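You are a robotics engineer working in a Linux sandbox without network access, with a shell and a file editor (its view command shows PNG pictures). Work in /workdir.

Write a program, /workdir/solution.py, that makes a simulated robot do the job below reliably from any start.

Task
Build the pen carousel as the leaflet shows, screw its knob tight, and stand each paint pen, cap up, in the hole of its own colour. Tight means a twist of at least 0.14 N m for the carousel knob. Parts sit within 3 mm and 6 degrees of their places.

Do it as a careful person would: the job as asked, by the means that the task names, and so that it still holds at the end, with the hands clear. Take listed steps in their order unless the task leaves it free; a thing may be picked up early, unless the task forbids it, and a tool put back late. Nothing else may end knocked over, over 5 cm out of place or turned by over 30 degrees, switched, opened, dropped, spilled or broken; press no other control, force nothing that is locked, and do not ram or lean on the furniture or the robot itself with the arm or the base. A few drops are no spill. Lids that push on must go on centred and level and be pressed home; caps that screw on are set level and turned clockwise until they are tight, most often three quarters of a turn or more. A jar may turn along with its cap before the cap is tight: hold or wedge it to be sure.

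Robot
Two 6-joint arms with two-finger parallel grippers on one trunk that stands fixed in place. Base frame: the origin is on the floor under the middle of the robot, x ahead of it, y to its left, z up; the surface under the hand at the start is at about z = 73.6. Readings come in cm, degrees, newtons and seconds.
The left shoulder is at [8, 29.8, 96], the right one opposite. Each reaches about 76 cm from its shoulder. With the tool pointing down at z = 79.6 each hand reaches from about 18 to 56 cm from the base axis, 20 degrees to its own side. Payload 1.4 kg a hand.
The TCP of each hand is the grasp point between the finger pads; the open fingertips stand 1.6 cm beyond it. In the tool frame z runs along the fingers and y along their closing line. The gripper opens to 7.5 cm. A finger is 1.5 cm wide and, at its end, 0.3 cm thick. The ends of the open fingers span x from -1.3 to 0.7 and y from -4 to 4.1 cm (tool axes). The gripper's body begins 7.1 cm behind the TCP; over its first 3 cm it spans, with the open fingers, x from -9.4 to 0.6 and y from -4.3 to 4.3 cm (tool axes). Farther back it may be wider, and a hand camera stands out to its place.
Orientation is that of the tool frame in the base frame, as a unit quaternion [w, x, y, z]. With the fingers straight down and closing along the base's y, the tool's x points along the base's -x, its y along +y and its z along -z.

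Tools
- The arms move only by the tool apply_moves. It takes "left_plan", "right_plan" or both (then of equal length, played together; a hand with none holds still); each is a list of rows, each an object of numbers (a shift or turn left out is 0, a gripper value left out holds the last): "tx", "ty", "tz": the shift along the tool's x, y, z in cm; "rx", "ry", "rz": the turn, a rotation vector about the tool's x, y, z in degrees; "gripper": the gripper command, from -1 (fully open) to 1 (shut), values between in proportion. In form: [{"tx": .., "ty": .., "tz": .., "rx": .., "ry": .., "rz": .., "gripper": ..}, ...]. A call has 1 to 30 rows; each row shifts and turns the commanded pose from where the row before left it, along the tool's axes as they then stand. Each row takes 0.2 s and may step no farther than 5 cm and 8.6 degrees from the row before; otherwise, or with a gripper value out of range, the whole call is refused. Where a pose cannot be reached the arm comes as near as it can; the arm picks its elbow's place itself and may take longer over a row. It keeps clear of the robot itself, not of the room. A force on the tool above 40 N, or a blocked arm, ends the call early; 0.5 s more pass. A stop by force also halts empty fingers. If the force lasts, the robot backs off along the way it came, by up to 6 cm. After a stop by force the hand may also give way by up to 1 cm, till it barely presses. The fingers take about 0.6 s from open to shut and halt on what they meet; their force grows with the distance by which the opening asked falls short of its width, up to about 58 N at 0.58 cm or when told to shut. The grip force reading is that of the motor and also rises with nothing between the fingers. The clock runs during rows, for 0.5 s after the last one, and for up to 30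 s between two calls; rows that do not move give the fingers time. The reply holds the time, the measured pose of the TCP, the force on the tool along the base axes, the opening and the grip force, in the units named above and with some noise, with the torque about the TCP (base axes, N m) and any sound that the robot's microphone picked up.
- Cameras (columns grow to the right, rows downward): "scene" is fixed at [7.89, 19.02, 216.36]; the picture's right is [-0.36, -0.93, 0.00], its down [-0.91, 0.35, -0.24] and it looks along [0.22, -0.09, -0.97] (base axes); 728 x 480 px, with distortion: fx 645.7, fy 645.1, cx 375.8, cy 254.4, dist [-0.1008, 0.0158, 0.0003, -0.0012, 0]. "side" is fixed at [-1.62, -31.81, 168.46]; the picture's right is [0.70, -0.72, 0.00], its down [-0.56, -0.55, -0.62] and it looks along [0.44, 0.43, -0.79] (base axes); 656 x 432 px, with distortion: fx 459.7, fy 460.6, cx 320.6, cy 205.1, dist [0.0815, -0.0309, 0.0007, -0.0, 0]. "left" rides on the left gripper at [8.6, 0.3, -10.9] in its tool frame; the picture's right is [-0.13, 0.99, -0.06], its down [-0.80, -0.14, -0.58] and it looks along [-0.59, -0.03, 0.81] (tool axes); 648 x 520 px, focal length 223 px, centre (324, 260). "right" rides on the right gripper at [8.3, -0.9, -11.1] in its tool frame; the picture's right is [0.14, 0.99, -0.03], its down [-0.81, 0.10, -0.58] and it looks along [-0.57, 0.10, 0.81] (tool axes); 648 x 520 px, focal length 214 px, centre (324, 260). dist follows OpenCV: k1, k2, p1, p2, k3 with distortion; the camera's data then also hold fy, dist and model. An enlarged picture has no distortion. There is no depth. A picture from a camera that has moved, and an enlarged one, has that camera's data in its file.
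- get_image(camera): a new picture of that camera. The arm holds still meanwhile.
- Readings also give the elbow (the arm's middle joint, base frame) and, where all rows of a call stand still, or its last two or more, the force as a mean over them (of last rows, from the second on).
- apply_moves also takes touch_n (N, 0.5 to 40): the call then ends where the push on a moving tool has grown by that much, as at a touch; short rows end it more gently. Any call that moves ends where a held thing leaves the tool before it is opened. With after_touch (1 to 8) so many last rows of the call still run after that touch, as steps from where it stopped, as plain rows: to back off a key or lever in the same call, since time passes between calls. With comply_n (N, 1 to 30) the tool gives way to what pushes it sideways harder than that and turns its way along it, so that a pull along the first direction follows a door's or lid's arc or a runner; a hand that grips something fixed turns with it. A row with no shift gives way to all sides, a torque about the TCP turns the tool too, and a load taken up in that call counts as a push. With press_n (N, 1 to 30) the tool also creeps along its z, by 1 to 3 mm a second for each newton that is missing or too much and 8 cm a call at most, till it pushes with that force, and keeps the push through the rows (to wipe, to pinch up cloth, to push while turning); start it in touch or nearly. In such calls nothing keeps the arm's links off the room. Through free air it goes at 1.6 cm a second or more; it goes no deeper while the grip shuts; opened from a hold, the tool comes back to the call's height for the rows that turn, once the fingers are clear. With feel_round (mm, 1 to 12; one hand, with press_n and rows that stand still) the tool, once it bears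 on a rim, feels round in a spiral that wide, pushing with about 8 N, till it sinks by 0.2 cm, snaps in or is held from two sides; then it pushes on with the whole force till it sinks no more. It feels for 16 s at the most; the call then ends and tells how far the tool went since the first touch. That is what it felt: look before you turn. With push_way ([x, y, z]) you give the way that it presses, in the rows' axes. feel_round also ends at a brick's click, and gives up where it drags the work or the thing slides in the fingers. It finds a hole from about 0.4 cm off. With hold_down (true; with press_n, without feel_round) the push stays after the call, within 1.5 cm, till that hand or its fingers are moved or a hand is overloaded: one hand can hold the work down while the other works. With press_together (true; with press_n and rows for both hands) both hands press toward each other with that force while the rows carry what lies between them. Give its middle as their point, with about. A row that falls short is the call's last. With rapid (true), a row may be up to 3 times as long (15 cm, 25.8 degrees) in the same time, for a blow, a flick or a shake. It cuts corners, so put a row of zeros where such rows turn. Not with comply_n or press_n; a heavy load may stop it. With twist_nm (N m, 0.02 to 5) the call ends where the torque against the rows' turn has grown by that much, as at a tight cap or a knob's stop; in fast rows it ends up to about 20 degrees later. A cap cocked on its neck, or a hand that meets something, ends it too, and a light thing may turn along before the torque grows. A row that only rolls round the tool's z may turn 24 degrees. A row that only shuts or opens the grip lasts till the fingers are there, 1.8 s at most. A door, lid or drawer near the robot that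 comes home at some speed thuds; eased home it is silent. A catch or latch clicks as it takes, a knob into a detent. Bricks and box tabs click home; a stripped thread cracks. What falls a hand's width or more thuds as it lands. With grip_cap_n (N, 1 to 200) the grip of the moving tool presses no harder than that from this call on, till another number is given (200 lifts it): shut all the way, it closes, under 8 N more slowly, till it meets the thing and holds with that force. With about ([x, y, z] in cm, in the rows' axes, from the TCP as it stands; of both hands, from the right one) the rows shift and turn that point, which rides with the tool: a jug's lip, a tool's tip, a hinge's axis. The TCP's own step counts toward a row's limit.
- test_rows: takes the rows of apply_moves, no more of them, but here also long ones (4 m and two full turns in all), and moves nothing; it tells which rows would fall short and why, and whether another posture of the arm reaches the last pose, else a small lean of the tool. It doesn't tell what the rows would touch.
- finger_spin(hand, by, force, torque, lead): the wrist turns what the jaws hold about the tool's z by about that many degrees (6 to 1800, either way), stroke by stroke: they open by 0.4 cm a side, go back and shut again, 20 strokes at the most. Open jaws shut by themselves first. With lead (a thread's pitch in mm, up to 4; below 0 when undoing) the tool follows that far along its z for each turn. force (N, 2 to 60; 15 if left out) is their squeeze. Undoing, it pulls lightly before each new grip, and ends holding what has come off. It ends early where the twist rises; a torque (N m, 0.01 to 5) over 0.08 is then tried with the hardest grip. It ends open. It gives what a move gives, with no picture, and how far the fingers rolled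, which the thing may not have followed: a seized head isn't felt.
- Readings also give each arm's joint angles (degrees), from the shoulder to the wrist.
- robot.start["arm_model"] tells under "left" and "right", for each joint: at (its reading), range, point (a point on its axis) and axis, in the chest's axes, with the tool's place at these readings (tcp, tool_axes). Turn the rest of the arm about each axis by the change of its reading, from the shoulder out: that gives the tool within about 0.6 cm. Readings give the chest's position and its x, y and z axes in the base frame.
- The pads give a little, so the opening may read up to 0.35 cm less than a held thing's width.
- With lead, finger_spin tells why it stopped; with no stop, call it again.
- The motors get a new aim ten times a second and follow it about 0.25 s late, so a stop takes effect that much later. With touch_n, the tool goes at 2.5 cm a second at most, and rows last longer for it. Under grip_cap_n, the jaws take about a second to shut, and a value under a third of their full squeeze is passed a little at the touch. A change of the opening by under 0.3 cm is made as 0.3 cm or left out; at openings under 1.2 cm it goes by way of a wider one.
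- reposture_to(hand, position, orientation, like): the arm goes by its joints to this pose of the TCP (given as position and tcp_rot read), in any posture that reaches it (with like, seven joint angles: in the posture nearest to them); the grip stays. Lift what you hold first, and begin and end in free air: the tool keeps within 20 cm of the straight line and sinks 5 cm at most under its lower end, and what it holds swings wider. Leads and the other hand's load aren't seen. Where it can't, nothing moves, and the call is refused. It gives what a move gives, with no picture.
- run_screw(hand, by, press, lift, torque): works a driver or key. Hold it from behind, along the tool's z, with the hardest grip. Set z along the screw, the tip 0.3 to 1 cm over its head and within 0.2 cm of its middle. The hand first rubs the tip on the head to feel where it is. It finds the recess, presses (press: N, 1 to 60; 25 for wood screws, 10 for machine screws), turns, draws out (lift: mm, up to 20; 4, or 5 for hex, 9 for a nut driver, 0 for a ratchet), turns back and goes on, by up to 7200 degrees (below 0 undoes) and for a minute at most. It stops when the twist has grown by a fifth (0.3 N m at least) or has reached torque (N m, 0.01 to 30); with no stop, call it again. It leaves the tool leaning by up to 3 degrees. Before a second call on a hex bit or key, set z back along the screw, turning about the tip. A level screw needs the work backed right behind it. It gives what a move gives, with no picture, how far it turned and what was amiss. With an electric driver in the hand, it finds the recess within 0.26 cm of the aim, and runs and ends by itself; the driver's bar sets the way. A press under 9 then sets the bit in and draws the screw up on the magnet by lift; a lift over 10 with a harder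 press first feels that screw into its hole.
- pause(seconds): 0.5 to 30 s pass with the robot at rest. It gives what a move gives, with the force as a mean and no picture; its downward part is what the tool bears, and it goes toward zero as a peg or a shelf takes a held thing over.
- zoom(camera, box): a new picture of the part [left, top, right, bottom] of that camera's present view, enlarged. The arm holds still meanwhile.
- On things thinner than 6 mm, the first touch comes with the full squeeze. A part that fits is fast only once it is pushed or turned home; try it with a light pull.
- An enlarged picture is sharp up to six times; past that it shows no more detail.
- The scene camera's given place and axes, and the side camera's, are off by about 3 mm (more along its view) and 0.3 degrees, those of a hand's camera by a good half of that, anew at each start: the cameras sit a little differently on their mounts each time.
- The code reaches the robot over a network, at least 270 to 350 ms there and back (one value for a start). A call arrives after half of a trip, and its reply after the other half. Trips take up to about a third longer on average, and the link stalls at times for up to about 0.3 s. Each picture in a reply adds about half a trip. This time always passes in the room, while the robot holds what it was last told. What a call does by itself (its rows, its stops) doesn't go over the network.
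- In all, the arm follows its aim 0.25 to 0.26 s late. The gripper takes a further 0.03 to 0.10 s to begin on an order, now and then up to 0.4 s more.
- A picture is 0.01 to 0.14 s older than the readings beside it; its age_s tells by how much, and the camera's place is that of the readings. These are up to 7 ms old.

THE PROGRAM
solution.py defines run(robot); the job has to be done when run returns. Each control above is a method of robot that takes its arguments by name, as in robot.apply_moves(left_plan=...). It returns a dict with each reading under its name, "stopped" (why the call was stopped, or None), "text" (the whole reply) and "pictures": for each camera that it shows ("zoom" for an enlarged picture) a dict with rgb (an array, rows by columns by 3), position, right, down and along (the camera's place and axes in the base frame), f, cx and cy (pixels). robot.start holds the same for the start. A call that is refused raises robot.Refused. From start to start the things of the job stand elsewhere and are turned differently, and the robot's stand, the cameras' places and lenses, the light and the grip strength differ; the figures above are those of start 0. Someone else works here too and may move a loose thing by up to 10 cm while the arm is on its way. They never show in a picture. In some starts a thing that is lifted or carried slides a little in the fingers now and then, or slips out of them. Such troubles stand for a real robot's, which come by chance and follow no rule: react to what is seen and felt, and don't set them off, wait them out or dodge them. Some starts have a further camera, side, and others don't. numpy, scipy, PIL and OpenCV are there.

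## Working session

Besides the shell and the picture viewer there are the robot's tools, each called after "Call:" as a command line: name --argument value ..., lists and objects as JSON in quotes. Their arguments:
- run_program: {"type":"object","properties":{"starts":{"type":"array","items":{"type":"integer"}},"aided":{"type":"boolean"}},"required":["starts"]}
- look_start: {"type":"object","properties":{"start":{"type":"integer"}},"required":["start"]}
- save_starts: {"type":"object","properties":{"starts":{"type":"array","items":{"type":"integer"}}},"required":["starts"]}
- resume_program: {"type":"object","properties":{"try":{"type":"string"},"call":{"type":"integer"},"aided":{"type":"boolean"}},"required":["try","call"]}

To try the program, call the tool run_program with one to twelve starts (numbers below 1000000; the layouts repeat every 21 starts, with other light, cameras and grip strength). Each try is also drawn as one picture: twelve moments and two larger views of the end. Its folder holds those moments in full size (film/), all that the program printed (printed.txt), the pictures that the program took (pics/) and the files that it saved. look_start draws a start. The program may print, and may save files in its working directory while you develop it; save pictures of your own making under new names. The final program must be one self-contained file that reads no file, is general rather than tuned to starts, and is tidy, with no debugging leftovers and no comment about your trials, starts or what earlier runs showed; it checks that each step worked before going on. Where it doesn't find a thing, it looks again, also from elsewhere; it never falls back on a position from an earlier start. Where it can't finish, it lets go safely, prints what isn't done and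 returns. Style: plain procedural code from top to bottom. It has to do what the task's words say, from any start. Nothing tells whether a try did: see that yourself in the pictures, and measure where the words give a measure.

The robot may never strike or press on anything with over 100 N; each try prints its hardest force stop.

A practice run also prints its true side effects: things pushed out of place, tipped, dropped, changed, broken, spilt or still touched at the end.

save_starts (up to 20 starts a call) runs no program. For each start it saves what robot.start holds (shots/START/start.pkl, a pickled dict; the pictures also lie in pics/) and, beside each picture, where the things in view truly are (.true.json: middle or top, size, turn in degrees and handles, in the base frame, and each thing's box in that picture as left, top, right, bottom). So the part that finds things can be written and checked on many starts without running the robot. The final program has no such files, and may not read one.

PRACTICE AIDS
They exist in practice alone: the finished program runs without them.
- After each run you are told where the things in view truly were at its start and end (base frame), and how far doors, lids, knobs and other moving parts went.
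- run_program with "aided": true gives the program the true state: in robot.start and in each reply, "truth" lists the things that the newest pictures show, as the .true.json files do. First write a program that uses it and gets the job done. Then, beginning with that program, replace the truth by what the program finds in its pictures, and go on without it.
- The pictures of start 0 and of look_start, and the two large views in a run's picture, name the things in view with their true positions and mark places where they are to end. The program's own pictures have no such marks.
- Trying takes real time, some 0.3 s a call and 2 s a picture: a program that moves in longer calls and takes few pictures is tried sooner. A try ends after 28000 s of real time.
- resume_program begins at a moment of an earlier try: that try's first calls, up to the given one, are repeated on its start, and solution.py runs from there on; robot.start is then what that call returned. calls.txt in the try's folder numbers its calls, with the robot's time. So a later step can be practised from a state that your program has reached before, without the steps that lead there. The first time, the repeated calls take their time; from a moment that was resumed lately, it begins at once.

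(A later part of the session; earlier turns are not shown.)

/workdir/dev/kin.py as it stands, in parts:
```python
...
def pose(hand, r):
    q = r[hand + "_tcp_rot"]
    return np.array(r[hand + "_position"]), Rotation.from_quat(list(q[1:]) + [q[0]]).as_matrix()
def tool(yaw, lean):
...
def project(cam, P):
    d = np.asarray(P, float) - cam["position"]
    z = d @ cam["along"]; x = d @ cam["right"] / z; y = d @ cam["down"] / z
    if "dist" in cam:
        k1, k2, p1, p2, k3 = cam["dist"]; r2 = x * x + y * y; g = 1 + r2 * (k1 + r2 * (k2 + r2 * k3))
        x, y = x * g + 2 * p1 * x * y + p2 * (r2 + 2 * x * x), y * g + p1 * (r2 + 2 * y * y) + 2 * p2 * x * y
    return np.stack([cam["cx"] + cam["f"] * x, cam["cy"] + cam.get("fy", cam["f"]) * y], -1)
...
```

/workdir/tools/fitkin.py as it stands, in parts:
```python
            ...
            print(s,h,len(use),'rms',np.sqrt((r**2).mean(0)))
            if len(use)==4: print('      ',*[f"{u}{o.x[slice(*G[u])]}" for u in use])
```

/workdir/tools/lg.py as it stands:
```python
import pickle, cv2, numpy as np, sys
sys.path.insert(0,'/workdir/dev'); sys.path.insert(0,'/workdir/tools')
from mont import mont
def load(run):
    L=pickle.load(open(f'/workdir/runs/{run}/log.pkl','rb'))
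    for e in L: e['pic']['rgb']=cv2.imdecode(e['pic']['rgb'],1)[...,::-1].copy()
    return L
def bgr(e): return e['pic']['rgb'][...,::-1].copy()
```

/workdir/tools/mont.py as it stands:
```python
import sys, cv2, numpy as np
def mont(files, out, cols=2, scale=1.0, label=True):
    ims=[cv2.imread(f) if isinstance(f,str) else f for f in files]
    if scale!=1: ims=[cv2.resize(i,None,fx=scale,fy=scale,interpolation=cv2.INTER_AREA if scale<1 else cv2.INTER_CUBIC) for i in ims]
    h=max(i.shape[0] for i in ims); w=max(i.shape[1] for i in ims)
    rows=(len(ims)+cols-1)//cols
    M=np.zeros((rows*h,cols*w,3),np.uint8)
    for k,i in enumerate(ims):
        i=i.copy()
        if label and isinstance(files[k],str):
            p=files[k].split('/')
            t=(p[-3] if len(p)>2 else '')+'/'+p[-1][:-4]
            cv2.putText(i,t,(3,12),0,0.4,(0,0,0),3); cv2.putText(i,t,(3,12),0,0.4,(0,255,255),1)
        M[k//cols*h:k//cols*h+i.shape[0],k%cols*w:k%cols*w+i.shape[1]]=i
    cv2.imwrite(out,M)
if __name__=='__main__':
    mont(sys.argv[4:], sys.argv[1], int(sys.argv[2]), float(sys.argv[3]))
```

```bash
cd /workdir; rm -rf runs/006*/pics; python3 - <<'EOF'
import sys; sys.path.insert(0,'tools')
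from lg import *
ref=cv2.imread('runs/003_start0/pics/001_zoom.png')
Hr=cv2.getPerspectiveTransform(np.float32([[56,116],[655,28],[663,375],[150,455]]),np.float32([[0,0],[640,0],[640,460],[0,460]]))
ref=cv2.warpPerspective(ref,Hr,(640,460))
s=cv2.SIFT_create();k0,d0=s.detectAndCompute(ref,None);out=[]
for i in range(21,41):
    im=bgr([e for e in load(f'006_start{i}') if e['tag']=='leaflet'][0])
    k,d=s.detectAndCompute(im,None);m=[a for a,b in cv2.BFMatcher().knnMatch(d,d0,k=2) if a.distance<.8*b.distance]
    H,_=cv2.findHomography(np.float32([k[a.queryIdx].pt for a in m]),np.float32([k0[a.trainIdx].pt for a in m]),cv2.RANSAC,3,maxIters=20000)
    w=cv2.warpPerspective(im,H,(640,460))[50:320]
    cv2.putText(w,str(i),(40,30),0,1,(0,0,255),2);out.append(w)
mont(out,'v/a.png',4,0.75)
EOF
```

```text
Traceback (most recent call last):
  File "<stdin>", line 8, in <module>
  File "/workdir/tools/lg.py", line 5, in load
    L=pickle.load(open(f'/workdir/runs/{run}/log.pkl','rb'))
                  ~~~~^^^^^^^^^^^^^^^^^^^^^^^^^^^^^^^^^^^^^
FileNotFoundError: [Errno 2] No such file or directory: '/workdir/runs/006_start33/log.pkl'
```

View /workdir/v/a.png

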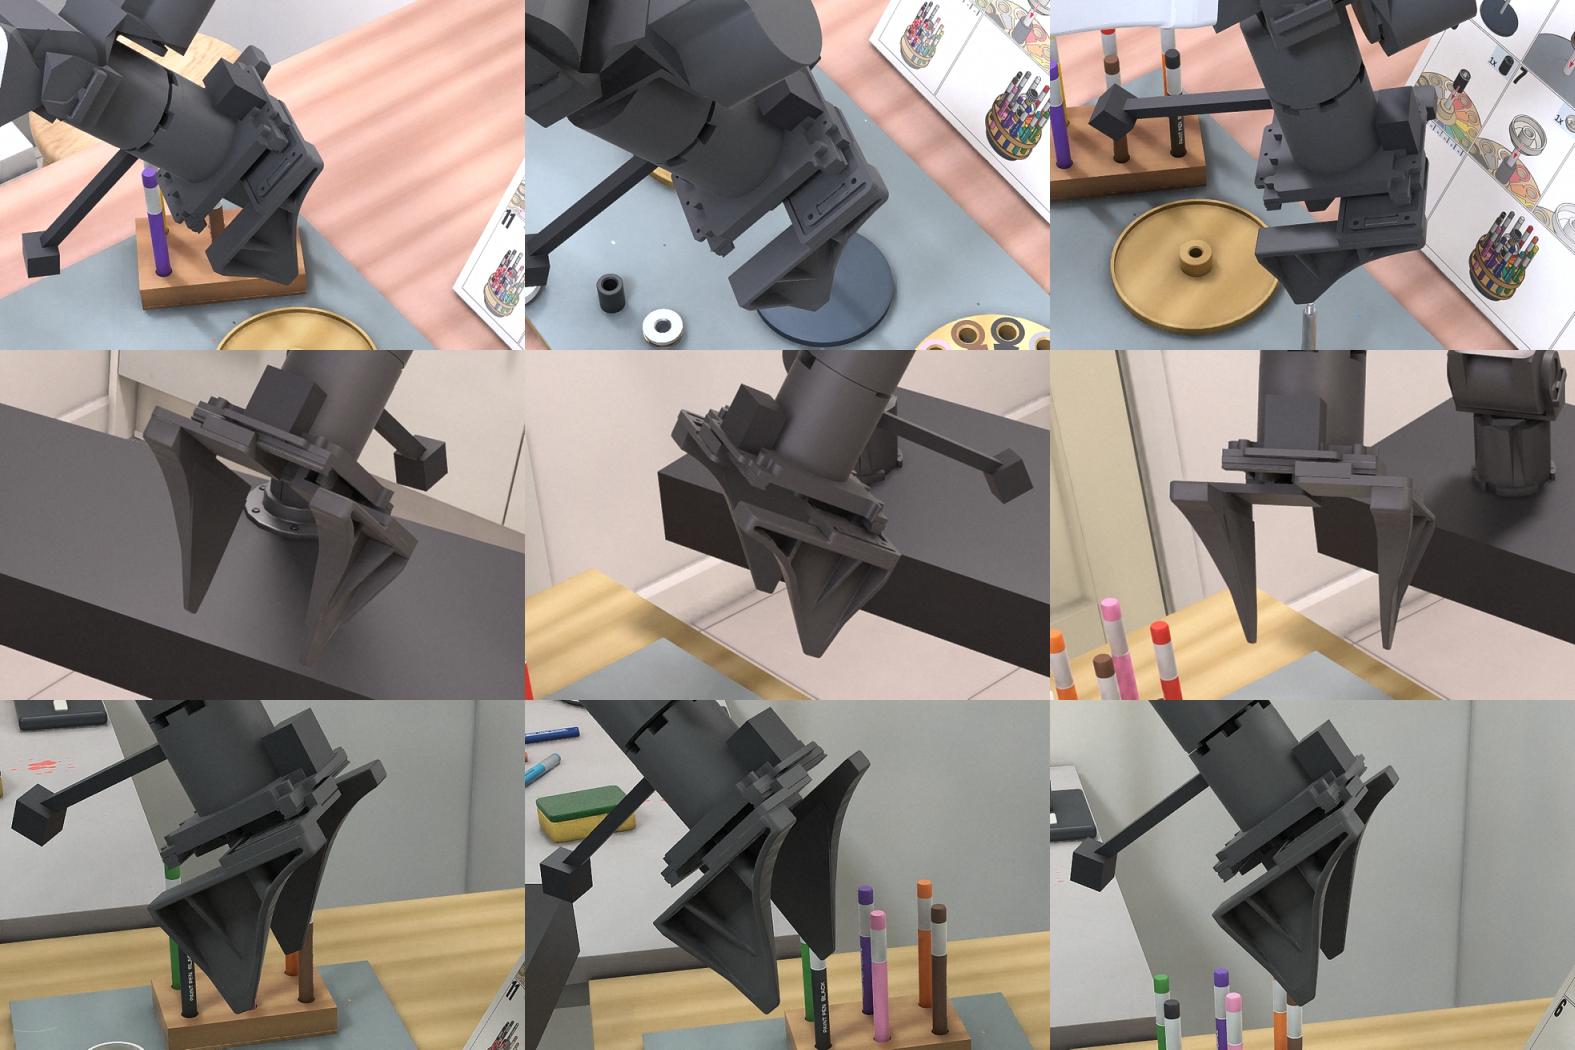

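```bash
cd /workdir; rm -rf runs/007*/pics; for i in $(seq 21 40); do ln -s $(cd runs; ls -d 00[67]_start$i) runs/S$i; done; python3 - <<'EOF'
import sys; sys.path.insert(0,'tools')
from lg import *
ref=cv2.imread('runs/003_start0/pics/001_zoom.png')
Hr=cv2.getPerspectiveTransform(np.float32([[56,116],[655,28],[663,375],[150,455]]),np.float32([[0,0],[640,0],[640,460],[0,460]]))
ref=cv2.warpPerspective(ref,Hr,(640,460))
s=cv2.SIFT_create();k0,d0=s.detectAndCompute(ref,None);out=[]
for i in range(21,41):
    im=bgr([e for e in load(f'S{i}') if e['tag']=='leaflet'][0])
    k,d=s.detectAndCompute(im,None);m=[a for a,b in cv2.BFMatcher().knnMatch(d,d0,k=2) if a.distance<.8*b.distance]
    H,_=cv2.findHomography(np.float32([k[a.queryIdx].pt for a in m]),np.float32([k0[a.trainIdx].pt for a in m]),cv2.RANSAC,3,maxIters=20000)
    w=cv2.warpPerspective(im,H,(640,460))[50:320]
    cv2.putText(w,str(i),(40,30),0,1,(0,0,255),2);out.append(w)
mont(out,'v/a.png',4,0.7)
EOF
```

```text
(no output)
```

View /workdir/v/a.png

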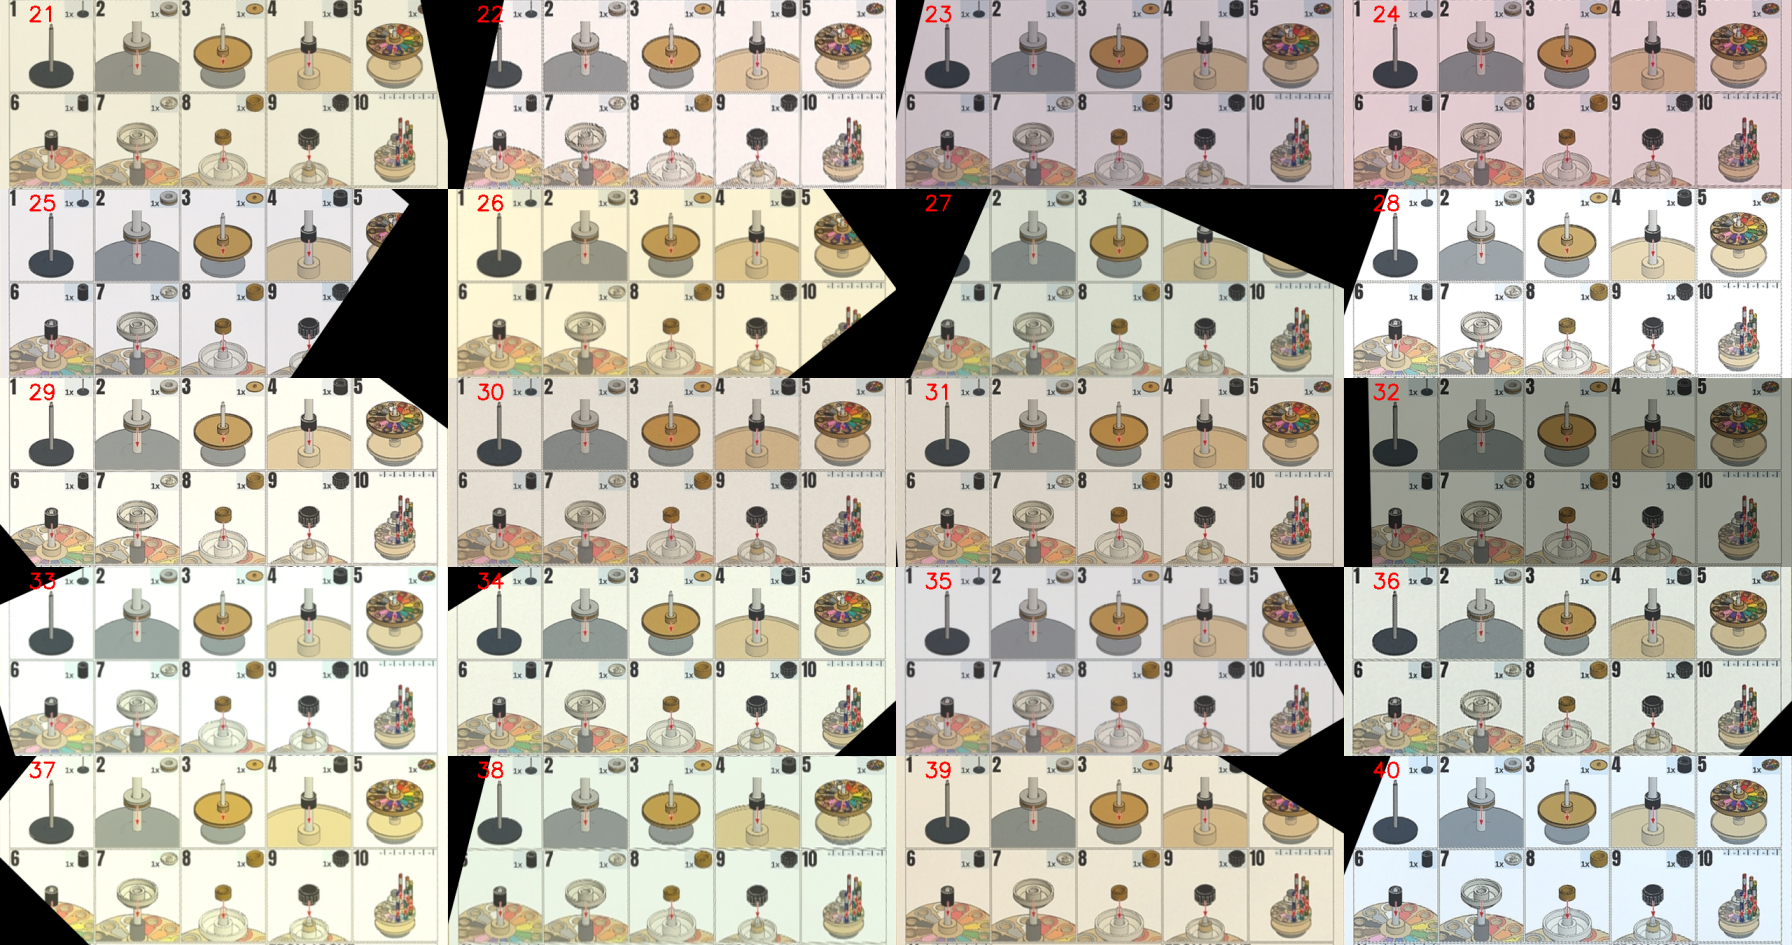

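```bash
cd /workdir; python3 - <<'EOF'
import sys; sys.path.insert(0,'tools')
from lg import *
from kin import *
out=[]
for i in range(21,41):
    L=load(f'S{i}')
    X,Y=np.meshgrid(np.arange(74,18,-.1),np.arange(78,-54,-.1),indexing='ij');G=np.stack([X,Y,0*X+75.5],-1)
    M=np.zeros(X.shape+(3,),np.uint8)
    for e in L:
        if e['tag']!='tile': continue
        u=(project(e['pic'],G)-.5).astype(np.float32)
        cv2.remap(bgr(e),u,None,cv2.INTER_LINEAR,M,cv2.BORDER_TRANSPARENT)
    cv2.putText(M,str(i),(10,40),0,1.4,(0,0,255),3);out.append(M)
    print(i,L[0]['pic']['position'],end=';')
mont(out,'v/a.png',3,0.5)
EOF
```

```text
21 [ -2.79   5.82 180.37];22 [ 45.45  30.37 212.01];23 [ 13.86  11.7  186.23];24 [  3.19   3.1  213.16];25 [ 21.73 -22.1  180.77];26 [ 12.78  -9.33 185.53];27 [ 61.68   2.13 178.23];28 [-12.58  18.7  212.01];29 [ 13.65  30.72 179.4 ];30 [  5.75  13.68 182.64];31 [ 16.77   6.06 187.68];32 [ 16.86  -9.34 186.04];33 [ 15.09  -5.27 185.82];34 [  9.7  -16.   182.54];35 [ 16.43  -0.7  186.01];36 [  7.96 -24.54 182.86];37 [ 13.01  41.13 185.72];38 [ 64.98  -4.6  211.49];39 [ 27.97  16.62 187.06];40 [ 15.71  13.34 188.21];
```

View /workdir/v/a.png

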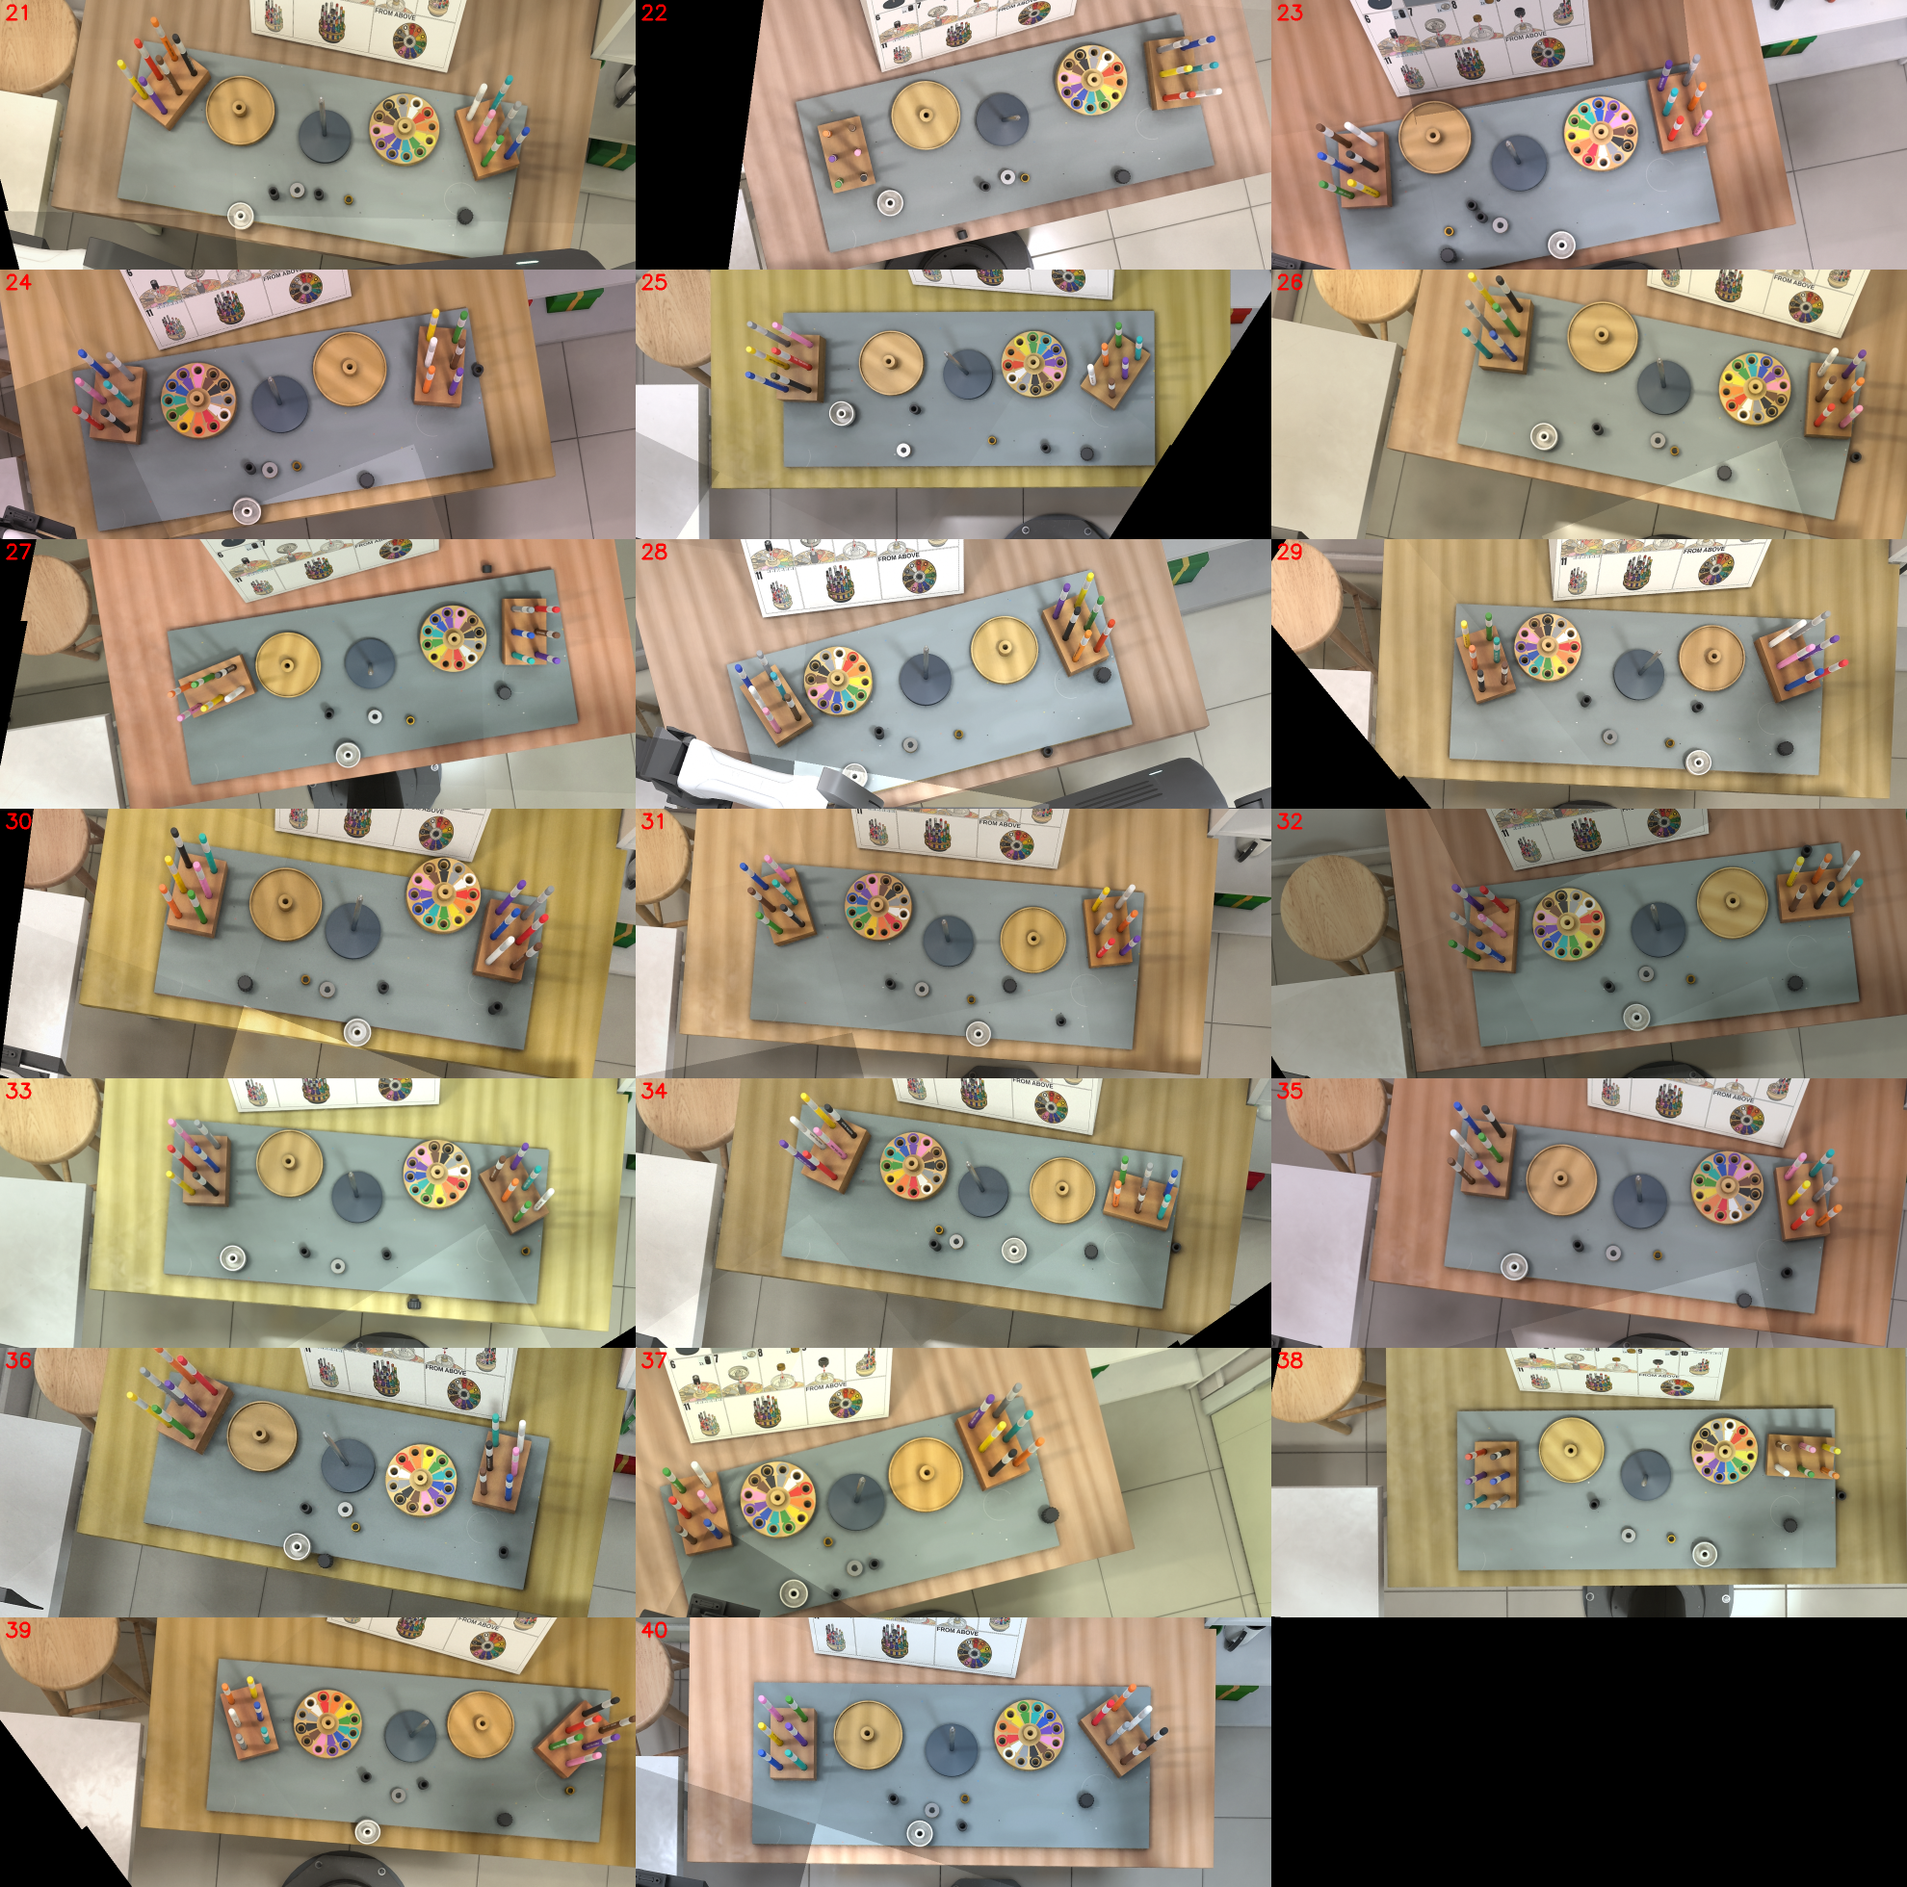

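```bash
cd /workdir; mkdir -p src; python3 - <<'EOF'
import sys; sys.path.insert(0,'tools')
from lg import *
from kin import *
# pixel convention: zoom against the full picture
for i in (21,25,30,33):
    L=load(f'S{i}');o=[]
    for k,e in enumerate(L):
        if e['tag'] in('cal','full'): full=e
        elif e['tag'] in ('base','long','wheel','rack') and e['cam']==full['cam']:
            z=e['pic'];H,W=z['rgb'].shape[:2];u,v=np.meshgrid(np.arange(W)+.5,np.arange(H)+.5)
            P=z['position']+30*(z['along']+((u-z['cx'])/z['f'])[...,None]*z['right']+((v-z['cy'])/z['f'])[...,None]*z['down'])
            a=cv2.remap(full['pic']['rgb'].mean(2).astype('f'),(project(full['pic'],P)-.5).astype('f'),None,cv2.INTER_CUBIC)
            t=z['f']/full['pic']['f'];b=cv2.GaussianBlur(z['rgb'].mean(2).astype('f'),(0,0),t*.6)
            M=cv2.findTransformECC(a,b,np.eye(2,3,dtype='f'),cv2.MOTION_AFFINE)[1]
            o.append(f"{e['cam'][0]} {t:.1f} {M@[W/2,H/2,1]-[W/2,H/2]} {1000*(np.diag(M)-1)}")
    print(i,*o[::2],sep='\n  ')
print({k:v for k,v in L[1]['pic'].items() if k!='rgb'})
EOF
sed -i 's/if len(use)==4: print/if len(use)==6: print/; s/print(s,h,len(use),.rms.*/pass/; s/for u in use\])$/for u in use[3:]])/' tools/fitkin.py; python3 tools/fitkin.py
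```

```text
21
  s 4.5 [0.05 0.17] [-2.96  3.92]
  s 4.4 [0.11 0.24] [0.61 1.81]
  l 2.5 [-0.04 -0.2 ] [-0.9   0.98]
  l 2.5 [-0.09 -0.12] [ 0.46 -0.06]
  r 4.0 [-0.45 -0.99] [-2.34 -0.52]
25
  s 4.4 [-0.32  0.1 ] [1.08 0.11]
  s 4.4 [-0.27  0.32] [-0.16  1.81]
  l 2.5 [-0.06 -0.27] [-0.94  0.18]
  l 2.5 [-0.18 -0.07] [-0.13  0.74]
  r 4.0 [ 0.01 -0.72] [-1.41  1.4 ]
30
  s 4.4 [-0.37 -0.14] [-1.5   1.43]
  s 4.4 [ 0.27 -0.09] [1.79 1.66]
  l 2.5 [ 0.06 -0.18] [ 0.69 -0.14]
  l 2.5 [ 0.15 -0.  ] [ 0.3  -0.65]
  r 4.0 [-0.25 -0.51] [-1.96 -2.08]
33
  s 4.4 [-0.21  0.4 ] [-1.98 -0.4 ]
  s 4.4 [0.2  0.28] [0.06 2.93]
  l 2.5 [-0.06 -0.22] [0.06 0.04]
  l 2.5 [ 0.03 -0.03] [ 0.31 -0.45]
  r 4.0 [ 0.05 -0.53] [-1.22 -0.58]
{'position': array([ 15.09,  -5.27, 185.82]), 'right': array([ 0.53, -0.85,  0.  ]), 'down': array([-0.82, -0.51, -0.26]), 'along': array([ 0.22,  0.14, -0.97]), 'f': 1420.9, 'cx': 995.6, 'cy': 724.2, 'age_s': 0.094}
       sag[ 0.    0.51 -0.21  0.13  0.   -0.  ] lash[-0.05 -0.01 -0.   -0.03 -0.01  0.  ] gain[ 0.04  0.02  0.29  0.07 -0.74 -0.06]
       sag[-0.    0.7   0.38  0.45  0.   -0.  ] lash[-0.1  -0.03 -0.02 -0.01 -0.01  0.  ] gain[ 0.25  0.12  0.29  0.15 -0.34 -0.19]
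       sag[-0.    0.19  0.1   0.26 -0.    0.  ] lash[-0.1  -0.01  0.   -0.   -0.02 -0.  ] gain[ 0.02  0.09 -0.08 -0.17 -0.29 -0.05]
       sag[ 0.    0.23  0.07  0.35 -0.   -0.  ] lash[-0.09 -0.02 -0.   -0.02 -0.03 -0.02] gain[ 0.11  0.   -0.16 -0.17 -0.25 -0.03]
       sag[-0.    0.12  0.05  0.35  0.   -0.  ] lash[-0.12 -0.03 -0.02 -0.01 -0.01 -0.01] gain[ 0.04  0.1  -0.08 -0.11 -0.15 -0.12]
       sag[-0.    0.18  0.34  0.34  0.    0.  ] lash[-0.11 -0.02 -0.    0.01 -0.01 -0.04] gain[-0.02 -0.09 -0.22 -0.11 -0.22 -0.02]
```

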